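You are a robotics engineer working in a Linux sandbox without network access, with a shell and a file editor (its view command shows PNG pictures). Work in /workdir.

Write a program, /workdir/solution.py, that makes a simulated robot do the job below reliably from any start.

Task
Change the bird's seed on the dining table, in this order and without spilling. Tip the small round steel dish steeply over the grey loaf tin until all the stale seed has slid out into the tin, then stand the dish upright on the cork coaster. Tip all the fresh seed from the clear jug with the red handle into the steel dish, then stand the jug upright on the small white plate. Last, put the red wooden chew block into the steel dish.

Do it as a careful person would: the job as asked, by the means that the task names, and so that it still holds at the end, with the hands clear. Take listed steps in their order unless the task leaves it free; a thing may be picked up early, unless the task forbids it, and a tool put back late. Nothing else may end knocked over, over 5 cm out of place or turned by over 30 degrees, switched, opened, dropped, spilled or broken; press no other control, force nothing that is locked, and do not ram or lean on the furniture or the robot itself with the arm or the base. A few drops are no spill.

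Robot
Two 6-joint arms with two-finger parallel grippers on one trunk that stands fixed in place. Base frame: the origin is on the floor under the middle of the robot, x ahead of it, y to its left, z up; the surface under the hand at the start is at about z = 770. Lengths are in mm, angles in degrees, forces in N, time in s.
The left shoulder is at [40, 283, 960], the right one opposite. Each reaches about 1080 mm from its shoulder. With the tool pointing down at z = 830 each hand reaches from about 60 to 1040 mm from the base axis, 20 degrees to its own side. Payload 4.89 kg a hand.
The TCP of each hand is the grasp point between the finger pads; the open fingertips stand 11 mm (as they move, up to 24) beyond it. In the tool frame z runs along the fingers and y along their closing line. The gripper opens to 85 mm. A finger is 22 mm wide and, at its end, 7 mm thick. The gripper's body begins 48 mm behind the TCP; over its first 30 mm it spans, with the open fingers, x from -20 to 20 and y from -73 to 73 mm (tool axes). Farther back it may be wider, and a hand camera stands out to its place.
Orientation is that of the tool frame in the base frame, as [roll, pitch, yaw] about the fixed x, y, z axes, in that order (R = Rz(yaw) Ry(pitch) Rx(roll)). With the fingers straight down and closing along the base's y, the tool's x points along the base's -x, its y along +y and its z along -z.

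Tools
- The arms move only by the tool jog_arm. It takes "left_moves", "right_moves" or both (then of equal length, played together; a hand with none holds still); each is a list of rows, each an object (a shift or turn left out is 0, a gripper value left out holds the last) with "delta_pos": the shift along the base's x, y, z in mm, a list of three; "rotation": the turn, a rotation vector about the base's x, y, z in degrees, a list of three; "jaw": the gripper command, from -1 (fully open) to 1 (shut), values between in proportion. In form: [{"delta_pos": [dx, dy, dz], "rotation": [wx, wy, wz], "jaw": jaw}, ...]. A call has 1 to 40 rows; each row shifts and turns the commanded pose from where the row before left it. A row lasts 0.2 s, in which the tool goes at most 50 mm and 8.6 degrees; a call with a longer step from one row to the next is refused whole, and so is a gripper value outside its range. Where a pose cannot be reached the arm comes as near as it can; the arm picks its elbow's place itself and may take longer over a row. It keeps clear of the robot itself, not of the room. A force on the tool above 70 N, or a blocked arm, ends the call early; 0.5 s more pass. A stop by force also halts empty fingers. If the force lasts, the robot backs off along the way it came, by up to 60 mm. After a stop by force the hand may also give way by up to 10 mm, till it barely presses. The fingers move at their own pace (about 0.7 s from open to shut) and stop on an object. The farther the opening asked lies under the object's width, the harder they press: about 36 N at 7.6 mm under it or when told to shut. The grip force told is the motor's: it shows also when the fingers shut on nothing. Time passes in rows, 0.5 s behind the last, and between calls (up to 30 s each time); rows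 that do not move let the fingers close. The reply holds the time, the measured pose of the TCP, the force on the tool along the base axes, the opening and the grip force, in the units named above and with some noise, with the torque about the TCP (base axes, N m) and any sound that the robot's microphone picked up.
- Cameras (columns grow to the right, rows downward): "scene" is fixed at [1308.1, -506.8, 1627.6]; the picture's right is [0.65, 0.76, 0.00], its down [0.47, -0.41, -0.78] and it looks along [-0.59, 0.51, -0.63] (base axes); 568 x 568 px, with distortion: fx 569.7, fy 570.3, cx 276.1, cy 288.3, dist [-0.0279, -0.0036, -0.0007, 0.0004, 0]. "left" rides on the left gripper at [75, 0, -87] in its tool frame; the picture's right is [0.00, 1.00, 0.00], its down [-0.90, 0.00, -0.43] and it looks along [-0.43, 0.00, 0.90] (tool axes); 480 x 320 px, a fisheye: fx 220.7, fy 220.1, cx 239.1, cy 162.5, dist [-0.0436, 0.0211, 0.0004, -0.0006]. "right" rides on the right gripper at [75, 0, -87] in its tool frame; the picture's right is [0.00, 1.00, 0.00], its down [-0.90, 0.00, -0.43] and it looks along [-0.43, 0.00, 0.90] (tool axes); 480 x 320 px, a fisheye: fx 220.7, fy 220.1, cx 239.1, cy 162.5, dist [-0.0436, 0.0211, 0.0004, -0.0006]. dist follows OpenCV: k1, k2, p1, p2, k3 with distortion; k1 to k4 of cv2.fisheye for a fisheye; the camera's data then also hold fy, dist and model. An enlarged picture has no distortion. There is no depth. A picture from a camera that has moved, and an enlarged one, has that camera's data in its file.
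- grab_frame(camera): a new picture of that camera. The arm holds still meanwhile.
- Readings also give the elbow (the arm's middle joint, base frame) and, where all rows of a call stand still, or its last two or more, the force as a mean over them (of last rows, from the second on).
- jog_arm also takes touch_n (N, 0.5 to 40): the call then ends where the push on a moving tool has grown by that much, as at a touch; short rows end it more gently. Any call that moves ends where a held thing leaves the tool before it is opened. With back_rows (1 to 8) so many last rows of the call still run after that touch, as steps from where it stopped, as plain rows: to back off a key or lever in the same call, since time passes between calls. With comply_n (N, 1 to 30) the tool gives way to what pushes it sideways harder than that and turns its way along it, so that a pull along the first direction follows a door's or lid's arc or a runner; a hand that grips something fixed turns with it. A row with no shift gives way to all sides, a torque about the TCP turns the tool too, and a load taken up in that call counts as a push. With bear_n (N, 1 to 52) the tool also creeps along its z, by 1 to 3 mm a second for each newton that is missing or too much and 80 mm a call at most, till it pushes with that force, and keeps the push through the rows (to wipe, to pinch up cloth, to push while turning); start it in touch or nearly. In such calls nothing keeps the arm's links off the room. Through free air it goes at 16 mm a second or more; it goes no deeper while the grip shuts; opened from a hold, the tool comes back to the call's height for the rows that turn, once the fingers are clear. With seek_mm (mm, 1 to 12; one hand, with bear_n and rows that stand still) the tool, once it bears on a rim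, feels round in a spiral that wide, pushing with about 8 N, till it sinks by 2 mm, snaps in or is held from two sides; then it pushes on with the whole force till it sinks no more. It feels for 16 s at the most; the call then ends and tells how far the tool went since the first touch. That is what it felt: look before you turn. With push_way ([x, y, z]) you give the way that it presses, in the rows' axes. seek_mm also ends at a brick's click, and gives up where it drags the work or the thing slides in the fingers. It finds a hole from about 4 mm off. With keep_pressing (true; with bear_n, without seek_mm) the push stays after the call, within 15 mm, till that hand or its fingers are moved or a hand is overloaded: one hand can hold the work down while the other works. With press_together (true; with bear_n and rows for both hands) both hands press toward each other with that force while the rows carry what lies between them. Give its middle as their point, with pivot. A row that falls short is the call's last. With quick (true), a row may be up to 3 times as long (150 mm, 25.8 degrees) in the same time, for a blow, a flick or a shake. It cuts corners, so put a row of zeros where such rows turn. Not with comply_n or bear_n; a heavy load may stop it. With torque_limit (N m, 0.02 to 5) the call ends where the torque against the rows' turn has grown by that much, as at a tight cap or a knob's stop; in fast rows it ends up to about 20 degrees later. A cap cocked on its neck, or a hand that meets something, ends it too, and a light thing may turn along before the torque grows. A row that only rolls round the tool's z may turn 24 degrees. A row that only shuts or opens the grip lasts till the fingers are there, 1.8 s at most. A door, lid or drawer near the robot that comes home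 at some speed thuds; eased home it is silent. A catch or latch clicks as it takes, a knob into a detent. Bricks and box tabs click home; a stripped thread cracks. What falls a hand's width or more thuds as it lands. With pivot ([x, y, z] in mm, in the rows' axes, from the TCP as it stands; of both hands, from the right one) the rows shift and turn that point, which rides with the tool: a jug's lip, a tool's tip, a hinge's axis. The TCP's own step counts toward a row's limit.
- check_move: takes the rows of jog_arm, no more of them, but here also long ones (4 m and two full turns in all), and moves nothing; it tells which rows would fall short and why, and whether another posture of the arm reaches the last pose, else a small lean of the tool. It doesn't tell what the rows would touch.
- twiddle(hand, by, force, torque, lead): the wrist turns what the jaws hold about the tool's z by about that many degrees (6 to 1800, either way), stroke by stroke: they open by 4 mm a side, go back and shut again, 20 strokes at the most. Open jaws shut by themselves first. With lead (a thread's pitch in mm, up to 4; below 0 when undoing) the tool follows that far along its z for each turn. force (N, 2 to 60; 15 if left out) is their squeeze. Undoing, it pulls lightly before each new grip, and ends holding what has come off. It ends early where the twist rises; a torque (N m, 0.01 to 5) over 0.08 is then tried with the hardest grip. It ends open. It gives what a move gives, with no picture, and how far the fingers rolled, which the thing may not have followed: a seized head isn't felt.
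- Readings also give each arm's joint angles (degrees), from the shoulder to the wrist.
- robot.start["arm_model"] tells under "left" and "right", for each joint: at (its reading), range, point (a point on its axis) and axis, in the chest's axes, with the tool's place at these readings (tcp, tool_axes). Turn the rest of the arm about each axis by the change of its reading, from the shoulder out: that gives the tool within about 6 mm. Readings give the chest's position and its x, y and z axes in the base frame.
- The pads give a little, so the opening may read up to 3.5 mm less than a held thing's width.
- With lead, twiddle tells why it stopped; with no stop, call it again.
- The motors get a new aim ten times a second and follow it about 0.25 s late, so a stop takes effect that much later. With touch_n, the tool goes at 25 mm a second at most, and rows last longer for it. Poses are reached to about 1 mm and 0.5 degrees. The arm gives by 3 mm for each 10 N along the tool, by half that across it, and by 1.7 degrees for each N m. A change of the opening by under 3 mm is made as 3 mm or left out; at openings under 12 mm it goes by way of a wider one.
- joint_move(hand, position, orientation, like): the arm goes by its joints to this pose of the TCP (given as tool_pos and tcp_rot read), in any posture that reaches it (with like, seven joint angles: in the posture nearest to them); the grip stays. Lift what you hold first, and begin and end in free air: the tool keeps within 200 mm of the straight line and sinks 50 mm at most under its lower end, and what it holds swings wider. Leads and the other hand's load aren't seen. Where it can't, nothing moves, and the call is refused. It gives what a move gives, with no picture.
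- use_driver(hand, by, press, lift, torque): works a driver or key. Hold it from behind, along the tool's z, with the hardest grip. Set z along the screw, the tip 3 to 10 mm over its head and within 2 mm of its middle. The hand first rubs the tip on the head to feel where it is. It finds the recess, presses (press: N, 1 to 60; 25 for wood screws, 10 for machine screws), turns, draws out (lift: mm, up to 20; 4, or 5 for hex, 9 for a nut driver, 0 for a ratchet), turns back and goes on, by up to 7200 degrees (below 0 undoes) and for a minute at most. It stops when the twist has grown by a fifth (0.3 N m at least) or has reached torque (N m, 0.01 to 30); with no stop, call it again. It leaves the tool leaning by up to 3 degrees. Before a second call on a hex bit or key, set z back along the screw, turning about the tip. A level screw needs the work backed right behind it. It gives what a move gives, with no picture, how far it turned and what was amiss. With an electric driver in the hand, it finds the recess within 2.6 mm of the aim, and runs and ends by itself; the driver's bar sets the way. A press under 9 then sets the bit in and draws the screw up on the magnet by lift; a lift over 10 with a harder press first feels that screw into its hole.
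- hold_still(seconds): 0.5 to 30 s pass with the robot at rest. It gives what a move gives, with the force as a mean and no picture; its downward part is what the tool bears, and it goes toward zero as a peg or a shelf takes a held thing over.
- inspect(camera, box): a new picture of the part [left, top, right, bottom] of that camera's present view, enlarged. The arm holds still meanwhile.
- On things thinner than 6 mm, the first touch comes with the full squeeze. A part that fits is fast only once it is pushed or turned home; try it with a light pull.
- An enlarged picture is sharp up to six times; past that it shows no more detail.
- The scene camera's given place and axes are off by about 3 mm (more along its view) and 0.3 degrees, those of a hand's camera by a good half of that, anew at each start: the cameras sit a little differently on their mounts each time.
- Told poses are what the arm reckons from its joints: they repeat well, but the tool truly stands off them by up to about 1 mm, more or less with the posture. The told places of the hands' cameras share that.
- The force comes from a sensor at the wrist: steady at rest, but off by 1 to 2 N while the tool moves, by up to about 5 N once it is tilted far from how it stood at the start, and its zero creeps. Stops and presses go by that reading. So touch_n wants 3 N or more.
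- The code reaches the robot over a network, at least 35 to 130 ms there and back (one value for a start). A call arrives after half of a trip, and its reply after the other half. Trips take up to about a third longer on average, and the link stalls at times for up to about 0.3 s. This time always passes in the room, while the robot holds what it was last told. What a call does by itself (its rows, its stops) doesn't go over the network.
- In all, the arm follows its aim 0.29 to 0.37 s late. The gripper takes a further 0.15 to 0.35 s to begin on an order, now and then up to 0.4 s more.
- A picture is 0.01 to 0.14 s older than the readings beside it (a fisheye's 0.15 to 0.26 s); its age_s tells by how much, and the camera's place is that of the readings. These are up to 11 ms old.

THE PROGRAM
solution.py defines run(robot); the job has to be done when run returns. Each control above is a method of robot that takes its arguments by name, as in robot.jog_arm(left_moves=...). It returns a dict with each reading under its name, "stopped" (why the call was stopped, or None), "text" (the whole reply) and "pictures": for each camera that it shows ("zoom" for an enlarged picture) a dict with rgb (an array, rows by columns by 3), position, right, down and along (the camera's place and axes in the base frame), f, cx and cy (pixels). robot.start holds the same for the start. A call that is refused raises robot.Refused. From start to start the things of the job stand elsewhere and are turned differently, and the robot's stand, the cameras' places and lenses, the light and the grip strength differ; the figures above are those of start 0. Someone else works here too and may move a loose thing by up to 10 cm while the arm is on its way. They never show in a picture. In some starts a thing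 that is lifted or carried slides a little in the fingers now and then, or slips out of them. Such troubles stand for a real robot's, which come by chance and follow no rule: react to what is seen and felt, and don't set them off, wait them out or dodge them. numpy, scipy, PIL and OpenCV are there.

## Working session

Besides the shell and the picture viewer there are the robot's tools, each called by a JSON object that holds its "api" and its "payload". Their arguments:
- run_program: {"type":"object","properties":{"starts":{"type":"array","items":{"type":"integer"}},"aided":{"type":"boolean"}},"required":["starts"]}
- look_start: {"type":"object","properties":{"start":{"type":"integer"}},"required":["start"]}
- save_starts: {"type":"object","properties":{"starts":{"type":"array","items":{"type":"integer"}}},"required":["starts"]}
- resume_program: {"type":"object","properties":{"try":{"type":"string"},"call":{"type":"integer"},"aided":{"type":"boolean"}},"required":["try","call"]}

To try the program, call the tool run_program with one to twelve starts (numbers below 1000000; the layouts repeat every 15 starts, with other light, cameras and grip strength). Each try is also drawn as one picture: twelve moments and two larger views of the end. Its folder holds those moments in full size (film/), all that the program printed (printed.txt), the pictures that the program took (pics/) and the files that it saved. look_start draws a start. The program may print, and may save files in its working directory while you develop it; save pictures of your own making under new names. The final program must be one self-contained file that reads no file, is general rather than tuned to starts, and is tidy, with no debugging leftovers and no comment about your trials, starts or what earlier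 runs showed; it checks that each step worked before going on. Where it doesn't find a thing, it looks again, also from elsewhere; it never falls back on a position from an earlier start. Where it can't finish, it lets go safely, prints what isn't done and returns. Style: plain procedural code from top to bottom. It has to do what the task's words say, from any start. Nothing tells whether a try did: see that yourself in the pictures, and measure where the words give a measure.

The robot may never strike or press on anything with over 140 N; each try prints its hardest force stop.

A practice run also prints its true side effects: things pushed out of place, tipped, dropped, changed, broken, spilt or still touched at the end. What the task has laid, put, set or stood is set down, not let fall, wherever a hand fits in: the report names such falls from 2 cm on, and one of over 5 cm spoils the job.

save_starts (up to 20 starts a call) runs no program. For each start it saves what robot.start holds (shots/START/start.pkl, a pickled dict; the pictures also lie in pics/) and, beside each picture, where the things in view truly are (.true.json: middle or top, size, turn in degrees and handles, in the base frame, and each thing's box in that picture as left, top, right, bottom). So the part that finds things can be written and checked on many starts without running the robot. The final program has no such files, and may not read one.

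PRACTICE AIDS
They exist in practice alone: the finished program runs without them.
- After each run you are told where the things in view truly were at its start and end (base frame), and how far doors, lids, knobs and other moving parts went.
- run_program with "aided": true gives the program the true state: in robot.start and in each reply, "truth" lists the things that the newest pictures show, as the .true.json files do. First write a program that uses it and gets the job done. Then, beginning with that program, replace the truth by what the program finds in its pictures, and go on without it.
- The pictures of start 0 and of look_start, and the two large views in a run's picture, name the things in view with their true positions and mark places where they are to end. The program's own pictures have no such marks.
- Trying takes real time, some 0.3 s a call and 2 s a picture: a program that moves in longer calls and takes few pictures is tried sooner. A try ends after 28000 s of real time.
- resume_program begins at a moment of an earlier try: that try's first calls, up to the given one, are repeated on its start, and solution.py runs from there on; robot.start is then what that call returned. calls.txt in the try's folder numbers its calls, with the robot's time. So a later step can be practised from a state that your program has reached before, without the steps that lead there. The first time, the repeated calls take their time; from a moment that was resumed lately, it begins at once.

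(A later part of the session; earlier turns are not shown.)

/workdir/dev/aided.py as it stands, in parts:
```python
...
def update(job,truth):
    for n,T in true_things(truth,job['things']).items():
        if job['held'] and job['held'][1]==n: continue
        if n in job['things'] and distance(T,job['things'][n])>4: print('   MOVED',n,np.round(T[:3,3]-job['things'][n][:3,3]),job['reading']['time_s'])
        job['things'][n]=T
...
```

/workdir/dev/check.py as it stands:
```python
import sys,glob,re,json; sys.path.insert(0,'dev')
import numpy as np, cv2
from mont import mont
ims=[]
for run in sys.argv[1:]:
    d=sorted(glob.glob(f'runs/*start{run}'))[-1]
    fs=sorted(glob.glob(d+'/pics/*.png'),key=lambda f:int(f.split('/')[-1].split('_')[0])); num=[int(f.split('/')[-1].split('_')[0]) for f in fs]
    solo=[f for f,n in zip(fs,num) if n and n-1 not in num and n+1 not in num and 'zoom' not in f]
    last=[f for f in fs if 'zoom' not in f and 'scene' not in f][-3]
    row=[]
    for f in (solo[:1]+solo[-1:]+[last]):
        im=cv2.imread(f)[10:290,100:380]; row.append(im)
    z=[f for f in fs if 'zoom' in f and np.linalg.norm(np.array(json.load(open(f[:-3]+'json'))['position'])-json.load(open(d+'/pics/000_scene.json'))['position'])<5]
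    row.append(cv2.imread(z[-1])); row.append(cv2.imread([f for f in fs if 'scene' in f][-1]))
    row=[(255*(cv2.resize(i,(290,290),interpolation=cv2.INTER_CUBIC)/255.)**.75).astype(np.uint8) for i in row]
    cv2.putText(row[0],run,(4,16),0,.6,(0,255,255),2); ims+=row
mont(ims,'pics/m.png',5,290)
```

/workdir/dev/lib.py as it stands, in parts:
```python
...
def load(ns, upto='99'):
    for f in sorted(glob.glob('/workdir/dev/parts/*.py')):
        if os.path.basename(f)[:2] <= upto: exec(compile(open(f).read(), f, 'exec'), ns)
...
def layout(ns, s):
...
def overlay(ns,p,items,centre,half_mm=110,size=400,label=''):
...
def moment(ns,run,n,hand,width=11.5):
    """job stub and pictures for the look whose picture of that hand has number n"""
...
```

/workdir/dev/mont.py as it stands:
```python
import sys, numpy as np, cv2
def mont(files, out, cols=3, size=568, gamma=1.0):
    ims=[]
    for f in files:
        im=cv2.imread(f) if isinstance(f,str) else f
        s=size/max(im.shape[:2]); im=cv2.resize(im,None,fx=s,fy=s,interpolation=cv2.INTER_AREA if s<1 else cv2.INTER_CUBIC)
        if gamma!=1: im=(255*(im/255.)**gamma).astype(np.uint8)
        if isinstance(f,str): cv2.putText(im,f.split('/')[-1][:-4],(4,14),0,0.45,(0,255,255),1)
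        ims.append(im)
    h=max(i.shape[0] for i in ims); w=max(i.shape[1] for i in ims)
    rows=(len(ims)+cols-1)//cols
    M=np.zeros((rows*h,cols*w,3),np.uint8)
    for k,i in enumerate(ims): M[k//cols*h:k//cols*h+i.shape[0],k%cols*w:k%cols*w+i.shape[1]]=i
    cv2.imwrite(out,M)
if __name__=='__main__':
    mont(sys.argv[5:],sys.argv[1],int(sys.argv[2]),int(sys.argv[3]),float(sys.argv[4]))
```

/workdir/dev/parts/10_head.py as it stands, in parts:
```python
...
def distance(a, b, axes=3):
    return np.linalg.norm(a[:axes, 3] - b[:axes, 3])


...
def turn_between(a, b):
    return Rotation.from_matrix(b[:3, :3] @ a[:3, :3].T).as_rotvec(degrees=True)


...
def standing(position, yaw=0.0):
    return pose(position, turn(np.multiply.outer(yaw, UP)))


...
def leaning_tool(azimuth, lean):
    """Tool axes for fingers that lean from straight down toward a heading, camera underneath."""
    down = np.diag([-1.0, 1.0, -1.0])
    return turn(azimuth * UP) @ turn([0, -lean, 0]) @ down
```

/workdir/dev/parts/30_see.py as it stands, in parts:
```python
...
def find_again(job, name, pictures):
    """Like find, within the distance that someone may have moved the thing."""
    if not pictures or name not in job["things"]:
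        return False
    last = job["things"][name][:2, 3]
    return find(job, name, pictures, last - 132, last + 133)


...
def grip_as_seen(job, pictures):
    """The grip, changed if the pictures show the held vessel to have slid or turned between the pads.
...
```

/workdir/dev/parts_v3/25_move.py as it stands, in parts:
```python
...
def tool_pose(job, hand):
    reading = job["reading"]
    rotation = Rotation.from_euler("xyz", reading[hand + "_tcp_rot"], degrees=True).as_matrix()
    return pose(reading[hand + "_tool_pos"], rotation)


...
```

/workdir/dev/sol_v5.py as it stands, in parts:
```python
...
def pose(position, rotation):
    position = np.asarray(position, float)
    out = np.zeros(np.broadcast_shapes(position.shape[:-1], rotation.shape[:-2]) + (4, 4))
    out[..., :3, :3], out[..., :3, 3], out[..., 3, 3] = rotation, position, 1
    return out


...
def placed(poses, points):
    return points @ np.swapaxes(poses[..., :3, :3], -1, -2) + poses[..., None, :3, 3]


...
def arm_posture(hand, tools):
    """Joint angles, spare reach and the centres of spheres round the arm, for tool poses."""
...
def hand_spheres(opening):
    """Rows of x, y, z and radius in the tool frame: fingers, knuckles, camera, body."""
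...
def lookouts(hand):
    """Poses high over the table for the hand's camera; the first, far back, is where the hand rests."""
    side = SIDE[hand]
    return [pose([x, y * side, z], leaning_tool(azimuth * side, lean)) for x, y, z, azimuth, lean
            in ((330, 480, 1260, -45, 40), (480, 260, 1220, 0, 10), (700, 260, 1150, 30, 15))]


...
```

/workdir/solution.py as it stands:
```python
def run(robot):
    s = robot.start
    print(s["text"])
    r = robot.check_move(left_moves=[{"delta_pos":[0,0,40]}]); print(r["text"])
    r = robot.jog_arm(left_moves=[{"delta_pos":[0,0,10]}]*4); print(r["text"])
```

{"api": "resume_program", "payload": {"try": "022_start129", "call": 135}}

```text
start 129: the program ran to its end; ended at 237 s after 2 calls; force stops 0; side effects: none; picture: runs/023_start129/film.png
truly, at the start (base frame, mm): bird seed cup middle [565.0, 128.0, 795.0], turned 114.0 degrees; loaf tin middle [842.0, 261.0, 802.0], turned -35.0 degrees; cork coaster middle [783.0, -62.0, 773.0], turned -143.0 degrees; measuring jug middle [602.0, -113.0, 830.0], turned 131.0 degrees; side plate middle [391.0, -190.0, 781.0], turned 130.0 degrees; wooden chew block middle [491.0, 53.0, 785.0], turned -22.0 degrees; wooden chew block middle [721.0, 226.0, 785.0], turned -135.0 degrees
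truly, at the end (base frame, mm): bird seed cup middle [786.0, -61.0, 802.0], turned 175.0 degrees; loaf tin middle [842.0, 261.0, 802.0], turned -35.0 degrees; cork coaster middle [783.0, -62.0, 773.0], turned -143.0 degrees; measuring jug middle [368.0, -183.0, 835.0], turned 152.0 degrees; side plate middle [391.0, -190.0, 781.0], turned 130.0 degrees; wooden chew block middle [491.0, 53.0, 785.0], turned -22.0 degrees
time_s: 235.6
left_tool_pos: [320.9, -157.9, 984.4]
left_tcp_rot: [-178.5, 37.7, 152.8]
left_wrist_force: [-0.7, 0.4, 0.6]
left_wrist_torque: [-0.07, -0.1, 0.0]
left_grip_width: 39.6
left_grip_force: 0.1
left_joint angles: [60.5, 16.1, 0.0, 113.2, 162.7, 108.3, 27.3]
left_elbow: [112.0, 313.9, 1368.0]
left hand out of reach, approached as far as the arm can: row 5 (row 5: the arm would meet the other arm; short by 0.0 mm and 4.0 degrees)
right_tool_pos: [330.1, -479.6, 1260.0]
right_tcp_rot: [180.0, 40.0, -134.9]
right_wrist_force: [1.0, -0.2, -0.5]
right_wrist_torque: [0.1, 0.12, 0.1]
right_grip_width: 85.2
right_grip_force: 0.1
right_joint angles: [-81.7, -35.2, 0.0, 97.3, 35.5, 59.0, -134.2]
right_elbow: [31.8, -177.1, 1306.9]
left joints allow a turn about the tool's z of: [200.0, -140.0]
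chest position: [-0.0, -0.1, 960.1]
chest axes: [[1.0, 0.0, 0.0], [0.0, 1.0, 0.0], [0.0, 0.0, 1.0]]
left hand would fall short: row 1 (row 1: the arm would meet the other arm; short by 37.0 mm and 0.0 degrees; no clear posture reaches the last pose from here; it does with the tool turned by [-11.0, 5.0, -9.0] degrees about the base axes)
time_s: 236.6
left_tool_pos: [320.9, -158.3, 986.7]
left_tcp_rot: [-178.5, 37.7, 152.8]
left_wrist_force: [-0.6, 0.5, 0.4]
left_wrist_torque: [-0.08, -0.07, -0.01]
left_grip_width: 39.6
left_grip_force: 0.0
left_joint angles: [60.5, 15.9, 0.0, 113.0, 162.5, 108.3, 27.2]
left_elbow: [111.1, 314.9, 1369.1]
left hand out of reach, approached as far as the arm can: row 1 (row 1: the arm would meet the other arm; short by 7.0 mm and 0.0 degrees)
right_tool_pos: [330.1, -479.6, 1260.0]
right_tcp_rot: [180.0, 40.0, -134.9]
right_wrist_force: [0.8, -0.4, -0.4]
right_wrist_torque: [0.11, 0.1, 0.09]
right_grip_width: 85.2
right_grip_force: 0.1
right_joint angles: [-81.7, -35.2, 0.0, 97.3, 35.6, 59.0, -134.2]
right_elbow: [31.1, -177.1, 1307.0]
left joints allow a turn about the tool's z of: [200.0, -140.0]
chest position: [-0.0, -0.1, 960.1]
chest axes: [[1.0, 0.0, 0.0], [0.0, 1.0, 0.0], [0.0, 0.0, 1.0]]
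```

```bash
cd /workdir && cp dev/sol_v5.py solution.py && cp -r dev/parts dev/parts_v5 && export OMP_NUM_THREADS=1 OPENBLAS_NUM_THREADS=1 && cat > dev/u1.py <<'E'
import sys; sys.path.insert(0,'dev')
from lib import *
ns={}; load(ns); globals().update(ns)
np.set_printoptions(precision=0,suppress=True,linewidth=200)
T=pose([320.9,-158.3,986.7],Rotation.from_euler('xyz',[-178.5,37.7,152.8],degrees=True).as_matrix())
j,r,arm,rad=arm_posture('left',T); print(j,r); print(arm)
j2,r2,oth,_=arm_posture('right',lookouts('right')[0]); print(j2); print(oth)
body=hand_spheres(40); c=placed(T,body[:,:3])
P=np.vstack([arm,c]); S=np.concatenate([rad,body[:,3]])
G=np.linalg.norm(P[:,None]-oth[None],axis=-1)-S[:,None]-rad
print(G[:13]); print(G[-4:])
import pickle
st=pickle.load(open('shots/0/start.pkl','rb')); print(st['arm_model']['right'])
E
python3 dev/u1.py
cd runs/022_start211/pics && python3 /workdir/dev/mont.py /workdir/pics/m.png 6 320 0.75 151_left.png 162_left.png 171_left.png 177_left.png 184_left.png 190_left.png 197_left.png 202_left.png 209_left.png 215_left.png 247_left.png 255_left.png 262_left.png 293_left.png 302_left.png 308_left.png 315_left.png 321_left.png 327_left.png 333_left.png 370_left.png 379_left.png 385_left.png 391_left.png 398_left.png 409_left.png 415_left.png 408_zoom.png 414_zoom.png 410_zoom.png
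```

```text
[ 16. 113. 162. 108.  27.] 365.3665969220768
[[ -25.  292. 1205.]
 [  -2.  251. 1369.]
 [ 117.  319. 1369.]
 [ 153.  252. 1307.]
 [ 189.  185. 1246.]
 [ 226.  117. 1184.]
 [ 262.   50. 1123.]
 [ 282.   61. 1123.]
 [ 203.   17. 1123.]
 [ 138.  -20. 1123.]
 [ 145.   -2. 1114.]
 [ 198.  -96. 1186.]
 [ 184.  -81. 1190.]]
[ -35.   97.   36.   59. -134.]
[[ 175. -255. 1168.]
 [ 160. -158. 1307.]
 [  25. -178. 1307.]
 [  39. -263. 1353.]
 [  53. -349. 1399.]
 [  67. -434. 1445.]
 [  82. -520. 1490.]
 [  59. -523. 1490.]
 [ 148. -510. 1490.]
 [ 222. -499. 1490.]
 [ 205. -488. 1497.]
 [ 222. -603. 1439.]
 [ 213. -597. 1457.]]
[[473. 380. 363. 475. 574. 670. 766. 766. 767. 775. 763. 856. 853.]
 [455. 321. 307. 406. 496. 586. 677. 678. 678. 685. 671. 778. 772.]
 [491. 356. 379. 475. 561. 649. 737. 742. 728. 723. 711. 820. 814.]
 [423. 300. 335. 433. 523. 612. 702. 708. 690. 682. 672. 774. 770.]
 [346. 242. 292. 391. 481. 571. 662. 669. 647. 636. 627. 721. 719.]
 [276. 201. 267. 363. 451. 540. 630. 638. 611. 597. 591. 673. 673.]
 [219. 188. 266. 354. 437. 522. 610. 618. 588. 570. 566. 635. 638.]
 [236. 203. 285. 372. 454. 538. 624. 633. 601. 581. 577. 646. 649.]
 [176. 150. 211. 304. 391. 480. 570. 577. 553. 542. 537. 604. 607.]
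 [141. 124. 157. 255. 347. 438. 531. 536. 521. 518. 511. 577. 579.]
 [160. 141. 176. 275. 367. 459. 551. 556. 540. 536. 530. 596. 598.]
 [ 61.  33. 116. 191. 270. 354. 442. 450. 424. 414. 408. 475. 477.]
 [ 75.  35. 109. 191. 273. 360. 450. 457. 433. 425. 419. 488. 490.]]
[[110. 188. 265. 325. 388. 460. 538. 547. 514. 495. 495. 532. 540.]
 [ 84. 149. 226. 290. 356. 431. 511. 521. 488. 471. 470. 514. 520.]
 [ 71. 114. 192. 260. 331. 409. 492. 501. 471. 456. 454. 504. 510.]
 [ 65.  79. 157. 230. 305. 387. 473. 482. 454. 441. 437. 495. 499.]]
{'at': [10.68, 1.02, 0.0, 92.52, 93.58, 89.99, 10.7], 'range': [[-170.0, 170.0], [-95.0, 112.0], [0.0, 0.0], [2.0, 164.0], [-66.0, 273.0], [-170.0, 170.0], [-175.0, 175.0]], 'point': [[60.0, -420.0, 0.0], [34.4, -284.4, 0.0], [34.4, -284.4, 0.0], [66.2, -411.7, 424.9], [450.6, -339.2, 400.7], [427.1, -214.4, 400.7], [525.4, -195.8, 300.7]], 'axis': [[0.0, 0.0, 1.0], [-0.1854, 0.9827, 0.0], [0.0, 0.0, 0.0], [-0.1854, 0.9827, 0.0], [0.1854, -0.9827, 0.0], [-0.9827, -0.1854, -0.0005], [0.0005, 0.0003, -1.0]], 'slides': [False, False, False, False, False, False, False], 'tcp': [525.5, -195.8, 158.7], 'tool_axes': [[-1.0, 0.0003, -0.0005], [0.0003, 1.0, 0.0003], [0.0005, 0.0003, -1.0]]}
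```

View /workdir/pics/m.png

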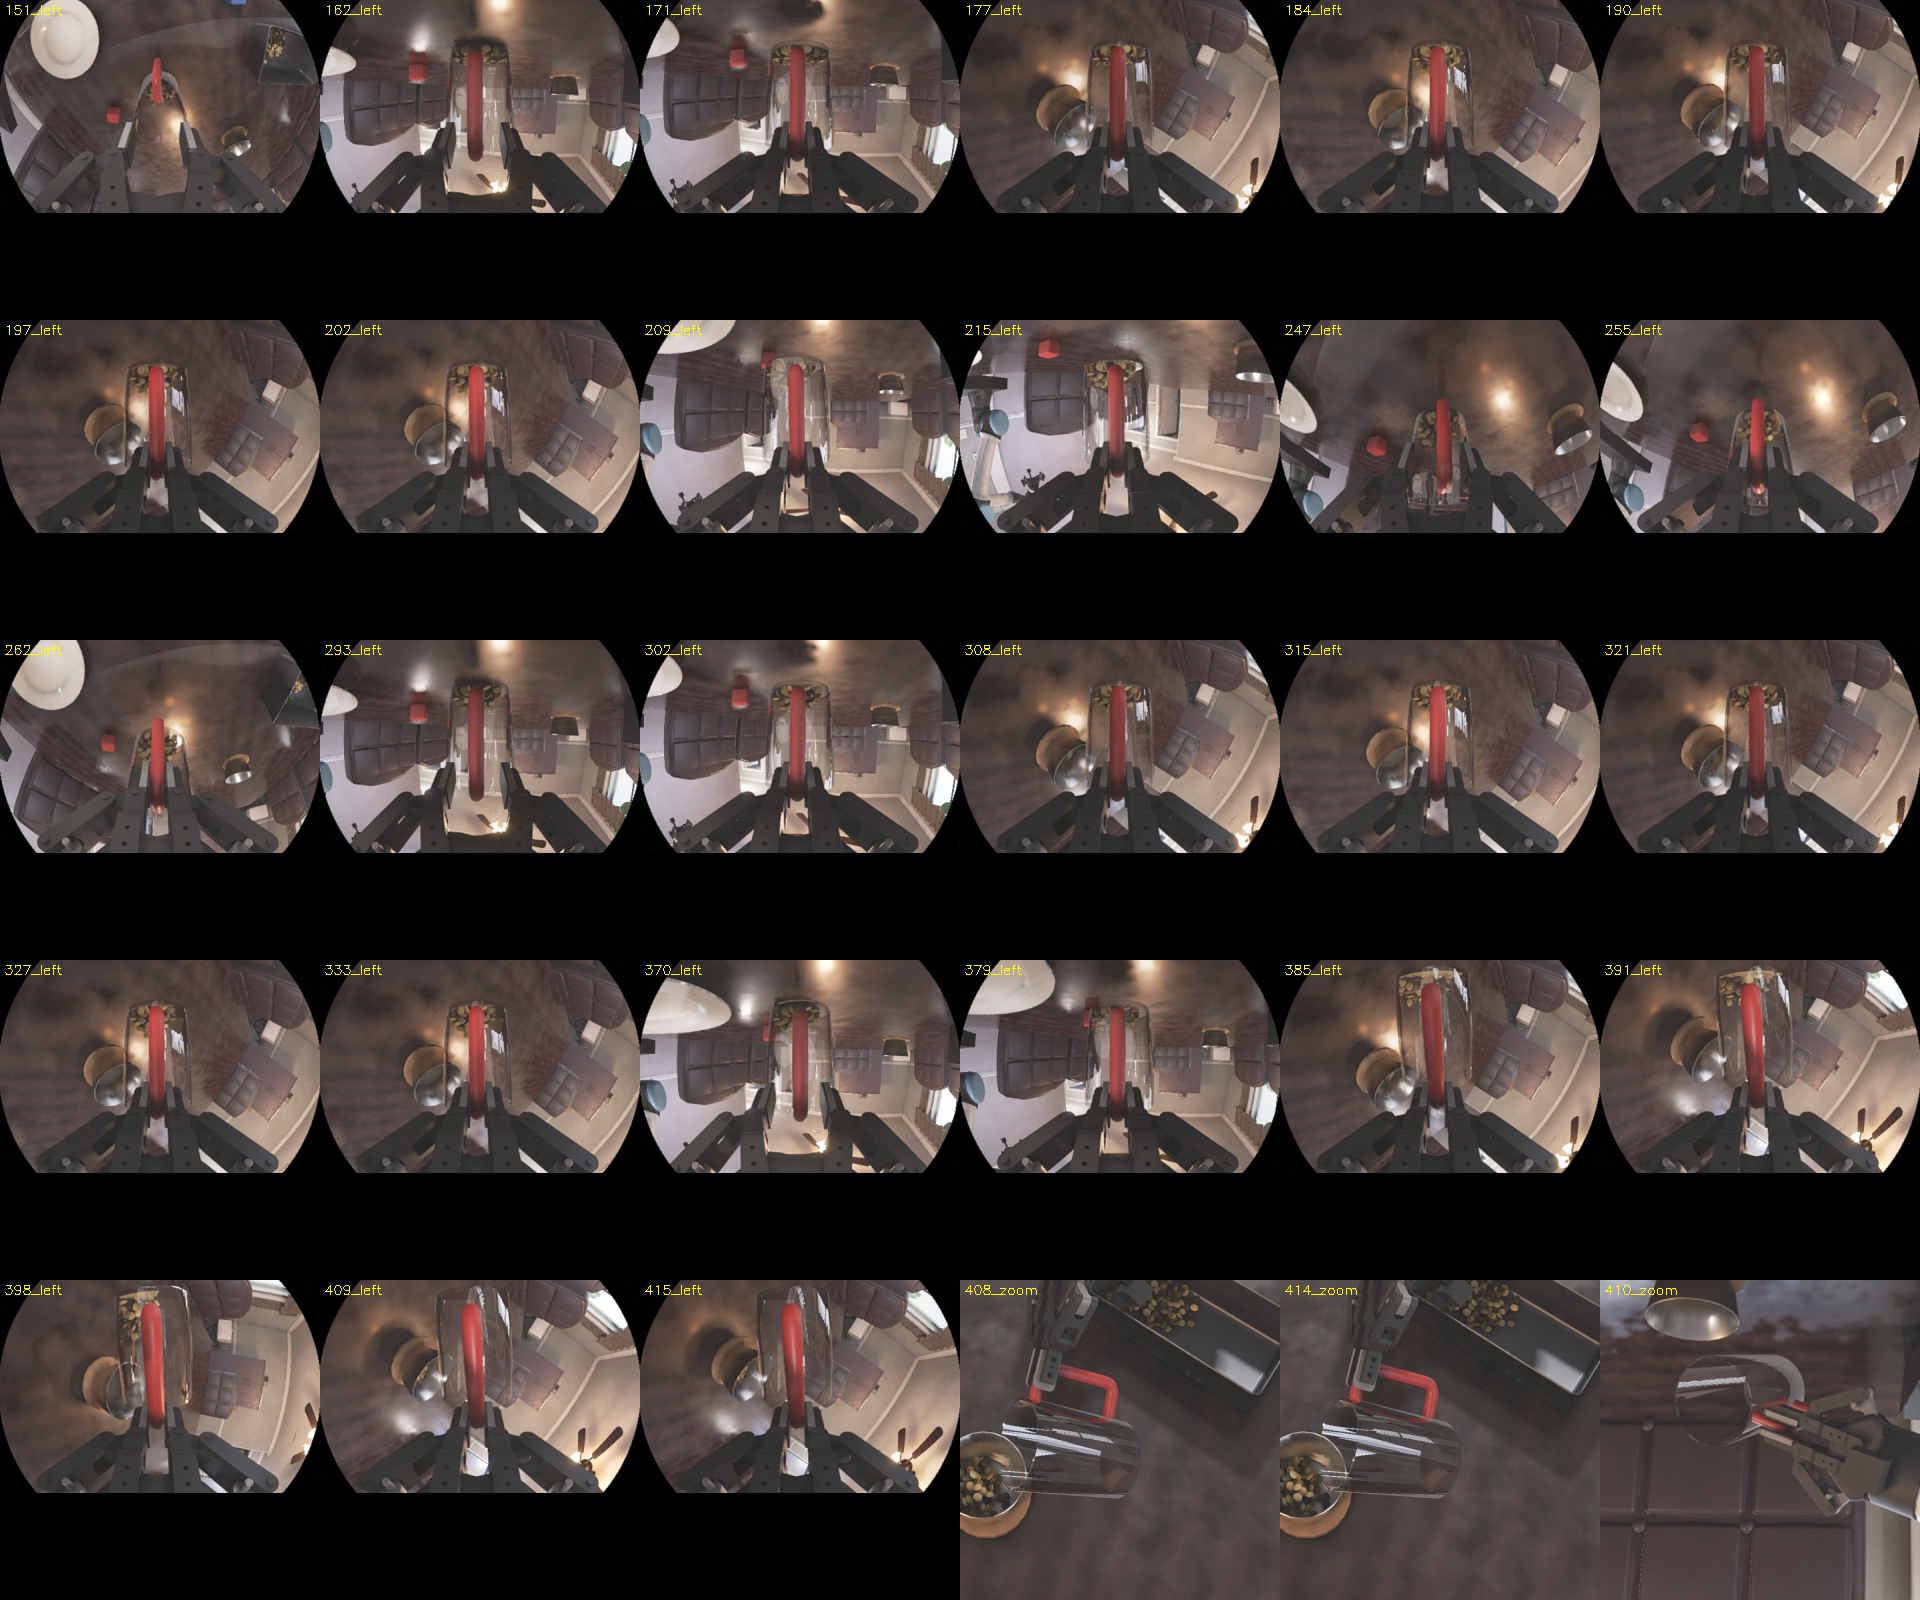

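```bash
cd /workdir && export OMP_NUM_THREADS=1 OPENBLAS_NUM_THREADS=1 && cat > dev/u2.py <<'E'
import sys; sys.path.insert(0,'dev')
from lib import *
from mont import mont
ns={}; load(ns); globals().update(ns)
np.set_printoptions(precision=1,suppress=True,linewidth=200)
run='022_start211'
things=layout(ns,1); things['dish']=standing([1014,-64,777]); 
print({k:v[:3,3] for k,v in things.items()})
ims=[]
job,p=moment(ns,run,171,'left'); T=tool_pose(job,'left'); lean=np.degrees(np.arccos(-T[2,2])); print('lean',lean,T[:3,3])
grip=pose([76,0,100],leaning_tool(180,round(lean/5)*5))
err={k:2. for k in things}
for n in (171,177,184,190,197,202,209,215,302,308,315,321,327,333,379,385,391,398,409,415):
    job,pics=moment(ns,run,n,'left')
    if n in (302,379): grip=pose([76,0,100],leaning_tool(180,round(lean/5)*5))
    job.update(things=things,errors=err,held=('left','jug',grip))
    new=grip_as_seen(job,pics); job['held']=('left','jug',new)
    msg=f"{n} npics {len(pics)} slide {distance(grip,new):.1f} turn {turn_between(grip,new)} grip {new[:3,3]}"
    grip=new
    if n not in (171,209,215,302,379,415):
        ok=find_again(job,'dish',pics); msg+=f" dish {ok} {things['dish'][:3,3]} err {err['dish']:.1f}"
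    print(msg)
    V=tool_pose(job,'left')@np.linalg.inv(grip)
    if n in (177,184,385,391,409):
        for q in pics: ims.append(overlay(ns,q,[('jug',V,(0,255,0)),('dish',things['dish'],(255,0,255))],(V[:3,3]+things['dish'][:3,3])/2+30*UP,150,400,str(n)))
mont(ims,'pics/m.png',6,330)
E
python3 dev/u2.py
```

```text
{'dish': array([1014.,  -64.,  777.]), 'tin': array([910., 234., 770.]), 'coaster': array([1017.,  -61.,  770.]), 'jug': array([806.4, -59.7, 770. ]), 'plate': array([465.,   0., 770.]), 'red block': array([ 641., -139.,  770.]), 'blue block': array([721., 226., 770.])}
lean 70.00822103696574 [667.1  45.7 898.9]
171 npics 3 slide 0.0 turn [0. 0. 0.] grip [ 76.   0. 100.]
177 npics 3 slide 6.0 turn [ 6.9 -4.9  2.9] grip [ 73.8  -0.8 105.5] dish True [1014.  -64.  777.] err 2.0
184 npics 3 slide 6.3 turn [-7.2  7.  -3.2] grip [ 79.5  -0.8 103. ] dish True [1014.  -64.  777.] err 2.0
190 npics 3 slide 5.4 turn [ 6.2 -6.4  3.6] grip [ 75.4  -1.4 106.5] dish True [1014.  -64.  777.] err 2.0
197 npics 3 slide 5.9 turn [-7.3  6.3 -4.3] grip [ 79.   -1.6 101.7] dish True [1014.  -64.  777.] err 2.0
202 npics 3 slide 0.0 turn [0. 0. 0.] grip [ 79.   -1.6 101.7] dish True [1014.  -64.  777.] err 2.0
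209 npics 3 slide 4.1 turn [1.7 3.6 2.3] grip [79.4 -1.6 97.7]
215 npics 3 slide 0.0 turn [0. 0. 0.] grip [79.4 -1.6 97.7]
302 npics 3 slide 0.0 turn [0. 0. 0.] grip [ 76.   0. 100.]
308 npics 3 slide 6.2 turn [ 6.3 -5.3  1.6] grip [ 71.   -0.5 103.6] dish True [1014.  -64.  777.] err 2.0
315 npics 3 slide 3.8 turn [-6.1  5.6 -4.5] grip [ 73.8  -0.7 101. ] dish True [1014.  -64.  777.] err 2.0
321 npics 3 slide 5.3 turn [ 5.3 -5.1  5.9] grip [ 75.   -1.1 106.1] dish True [1014.  -64.  777.] err 2.0
327 npics 3 slide 5.3 turn [-6.8  6.3 -3.6] grip [ 79.3  -1.2 102.9] dish True [1014.  -64.  777.] err 2.0
333 npics 3 slide 0.0 turn [0. 0. 0.] grip [ 79.3  -1.2 102.9] dish True [1014.  -64.  777.] err 2.0
379 npics 3 slide 0.0 turn [0. 0. 0.] grip [ 76.   0. 100.]
385 npics 3 slide 9.6 turn [-4.2 23.4  2.8] grip [ 81.1   0.8 108.1] dish True [1014.  -64.  777.] err 2.0
391 npics 3 slide 0.0 turn [0. 0. 0.] grip [ 81.1   0.8 108.1] dish True [1014.  -64.  777.] err 2.0
398 npics 3 slide 0.0 turn [0. 0. 0.] grip [ 81.1   0.8 108.1] dish True [1014.  -64.  777.] err 2.0
409 npics 3 slide 0.0 turn [0. 0. 0.] grip [ 81.1   0.8 108.1] dish True [1014.  -64.  777.] err 2.0
415 npics 3 slide 0.0 turn [0. 0. 0.] grip [ 81.1   0.8 108.1]
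```

View /workdir/pics/m.png

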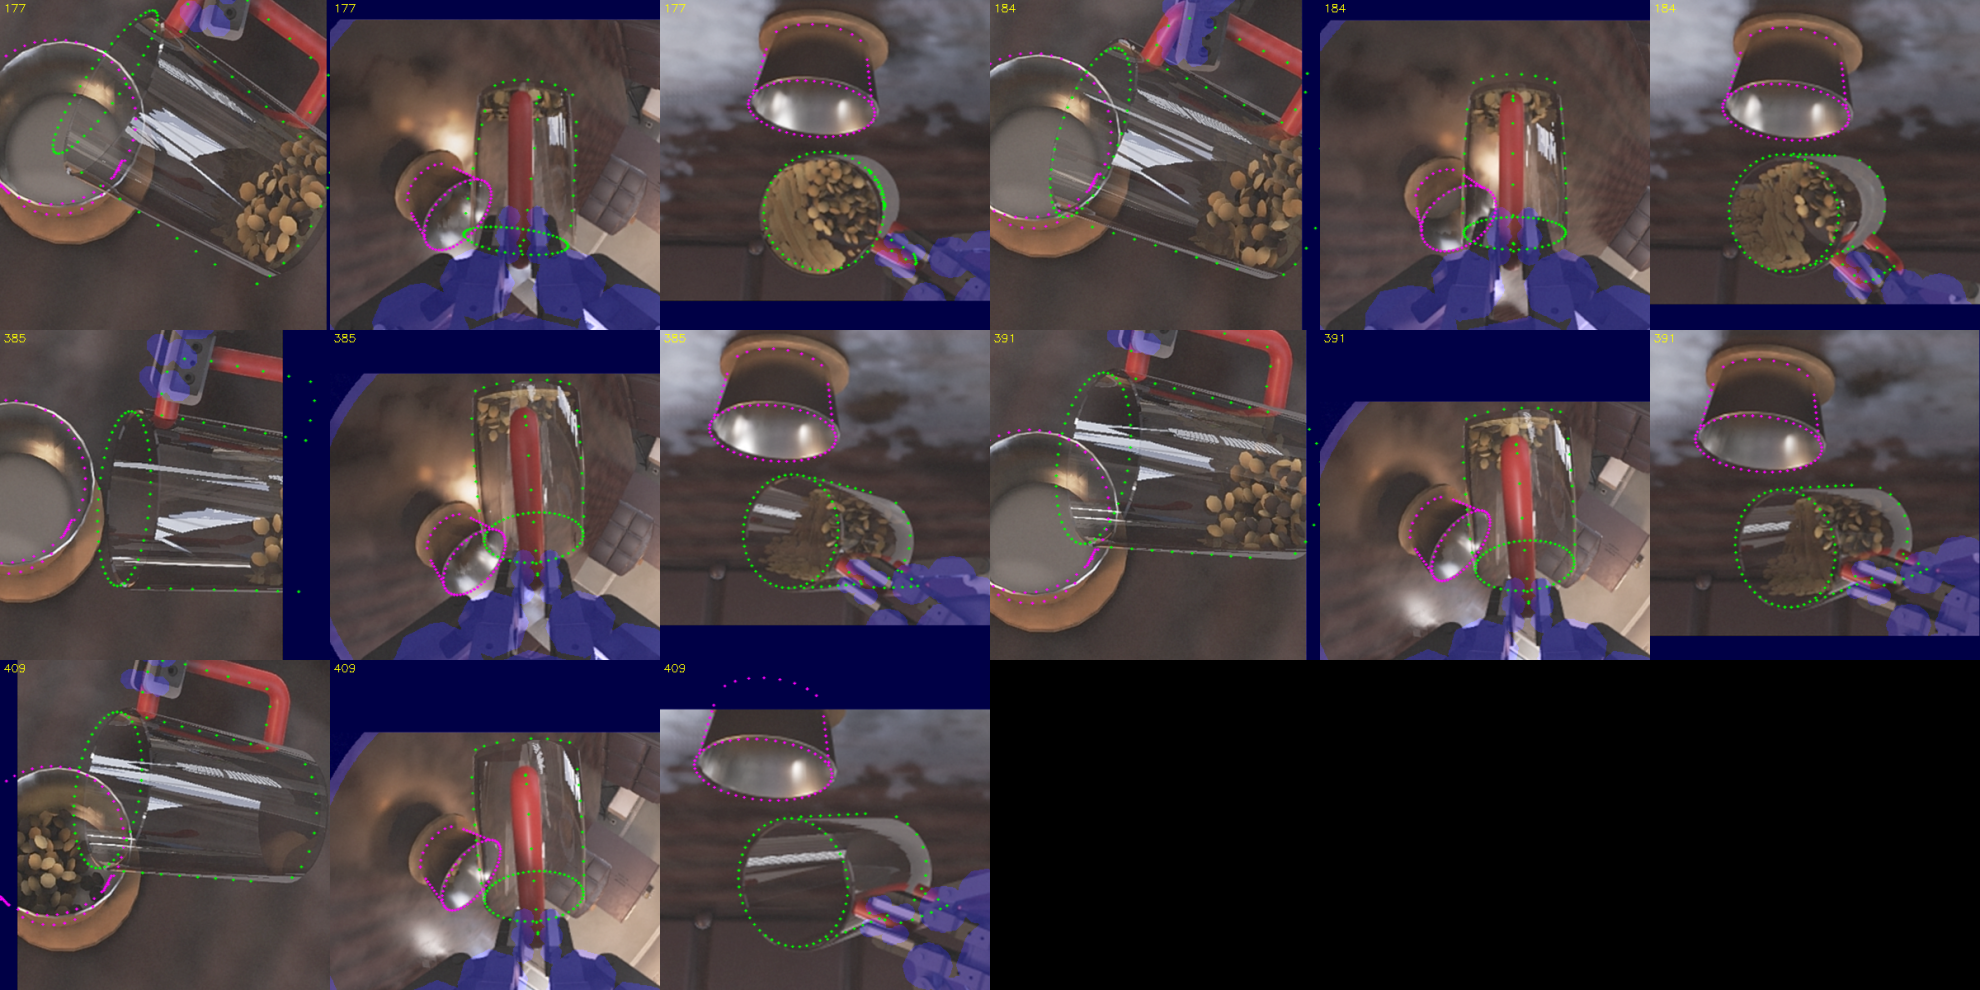

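```bash
cd /workdir && export OMP_NUM_THREADS=1 OPENBLAS_NUM_THREADS=1 && python3 dev/check.py 130 132 144 145 147 && cp pics/m.png pics/m1.png && python3 dev/check.py 317 423 529 635 741 && cp pics/m.png pics/m2.png; cat dev/fake.py; cat dev/swing.txt | head -30
```

```text
import sys; sys.path.insert(0,'dev')
from lib import *
load(globals(),'99')
import pickle, io, contextlib
def all_spheres(h,T):
    j,reach,arm,radii=arm_posture(h,T); base=np.array([60,420*SIDE[h],960.]); out=(arm[5]-arm[6])/90; up=arm[0]-137*out; body=hand_spheres(85)
    return np.vstack([arm,placed(T,body[:,:3])]),np.concatenate([radii,body[:,3]])
class Fake:
    class Refused(Exception): pass
    def __init__(s,st):
        s.start=pickle.load(open(f'/workdir/shots/{st}/start.pkl','rb')); s.T={h:tool_pose({'reading':s.start},h) for h in SIDE}; s.w={h:85. for h in SIDE}; s.t=0; s.hs=[]
    def rd(s,stopped=None):
        r={'stopped':stopped,'time_s':s.t}
        for h in SIDE:
            r[h+'_tool_pos']=s.T[h][:3,3].copy(); r[h+'_tcp_rot']=Rotation.from_matrix(s.T[h][:3,:3]).as_euler('xyz',degrees=True); r[h+'_grip_width']=s.w[h]
        return r
    def hold_still(s,seconds): s.t+=seconds; return s.rd()
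    def jog_arm(s,left_moves=None,right_moves=None,touch_n=None):
        h='left' if left_moves else 'right'; rows=left_moves or right_moves; assert len(rows)<=40
        job=getattr(s,'job',{'held':None})
        for r in rows:
            d=np.array(r.get('delta_pos',[0,0,0.])); w=np.array(r.get('rotation',[0,0,0.])); assert np.linalg.norm(d)<=50 and np.linalg.norm(w)<=8.6
            s.T[h]=pose(s.T[h][:3,3]+d,turn(w)@s.T[h][:3,:3]); s.t+=0.2
            if 'jaw' in r: s.w[h]=(1-r['jaw'])*42.5 or (30 if s.last=='red block' else 9)
            j,reach,_,_=arm_posture(h,s.T[h]); s.minreach=min(s.minreach,reach); s.mindip=min(getattr(s,'mindip',0),j[0])
            (A,a),(B,b)=(all_spheres(q,s.T[q]) for q in SIDE); s.gap=min(getattr(s,'gap',999),(np.linalg.norm(A[:,None]-B,axis=-1)-a[:,None]-b).min())
            if job['held']: s.hs.append((job['held'][1],(s.T[h]@np.linalg.inv(job['held'][2]))))
            if touch_n and job['held']:
                _,n,G=job['held']; V=s.T[h]@np.linalg.inv(G); floor=TABLE
                seat,rise,_=SEATS[n]
                if distance(V,s.true[seat],2)<40: floor=s.true[seat][2,3]+rise
                if V[2,3]<=floor: s.true[n]=V; return s.rd('as was asked')
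        s.t+=.5
        return s.rd()
def survey(job):
    job['robot'].job=job; job['things'].update(job['robot'].true)
def look_at(*a): return None
def locate(job,name,pictures=None):
    R=job['robot']; R.last=name
    if R.move and R.move[0]==name:
        R.true[name]=R.move[1]; R.move=None
    job['things'][name]=R.true[name]; return R.true[name]
def grip_as_seen(job,pictures): return job['held'][2]
def seed_left(job,hand,name): return False
def on_table(s,p,r):
    x,y=p[:2]
    if s==2: return x>290+r and y>60+r
    return (x-y)/2**.5>(250+115)/2**.5*0+255+r*0.8 and (x+y)/2**.5>95+r*0.8 and (x+y)/2**.5<1130-r
def trial(s,rng=None,which=None):
    R=Fake(s); R.true=layout(globals(),s); R.move=None; R.minreach=999; tag=''
    if 'blue block' not in R.true: pass
    if which:
        for k in range(200):
            T=R.true[which]; d=heading(rng.uniform(0,360))*rng.uniform(50,100); N=standing(T[:3,3]+d,bearing(T[:3,0])+rng.uniform(-20,20))
            sh=SHAPES[which]; pts=ring(sh['radius'],0,12)[:,None]+np.array([[a*sh['core'][0],b*sh['core'][1],0] for a in(-1,0,1) for b in(-1,1)]); pts=pts.reshape(-1,3)
            if which=='jug': pts=np.vstack([pts,[84,0,0]])
            if clearance(placed(N,pts),room_model(R.true,[which])['boxes'][1:]).min()>20 and min(np.linalg.norm(N[:2,3]-(60,420*q)) for q in(-1,1))<1030: break
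        R.move=(which,N); tag=f'{which} {np.round(d[:2])}'
    out=io.StringIO(); t0=time.time()
    with contextlib.redirect_stdout(out): run(R)
    L=out.getvalue().splitlines(); zs={n:np.round(np.percentile([V[2,3]-770 for m,V in R.hs if m==n and tilt_of(V)<45] or [0],[50,80,100])).astype(int).tolist() for n in POURS}; tag+=str(zs)
    print(s,tag,L[-1],'|',sum('next' in l for l in L),'carries',sorted({l for l in L if 'trouble' in l}),f'robot {R.t:.0f}s cpu {time.time()-t0:.0f}s reach {R.minreach:.0f} dip {R.mindip:.0f} gap {R.gap:.0f}',flush=True)
if __name__=='__main__':
    exec(sys.argv[1])
rng=np.random.default_rng(SEED); big={}
def grip_as_seen(job,pictures):
    G=job['held'][2]; n=job['held'][1]
    if rng.random()>0.35: return G
    ch=rng.normal(0,1,6)*(1.5,0,2,1.5,3,2)
    if id(job['robot']) not in big.get(n,[]) and rng.random()<0.5:
        big.setdefault(n,[]).append(id(job['robot'])); keep.append(job['robot'])
        ch=np.array([12,0,4,-7,21,9.])*rng.uniform(.4,1.1) if n=='jug' else np.array([-2,0,7,1,-10,3.])*rng.uniform(.5,1.3)
        if rng.random()<.5: ch[[3,5]]*=-1
    return G@np.linalg.inv(pose(ch[:3],turn(ch[3:])))
keep=[]
def noisy(T): return standing(T[:3,3]+np.append(rng.normal(0,2.5,2),0),bearing(T[:3,0])+rng.normal(0,1.5))
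def survey(job):
    job['robot'].job=job; job['things'].update({k:noisy(v) for k,v in job['robot'].true.items()})
def locate(job,name,pictures=None):
    R=job['robot']; R.last=name; job['things'][name]=noisy(R.true[name]); return job['things'][name]
for s in STARTS: trial(s)
```

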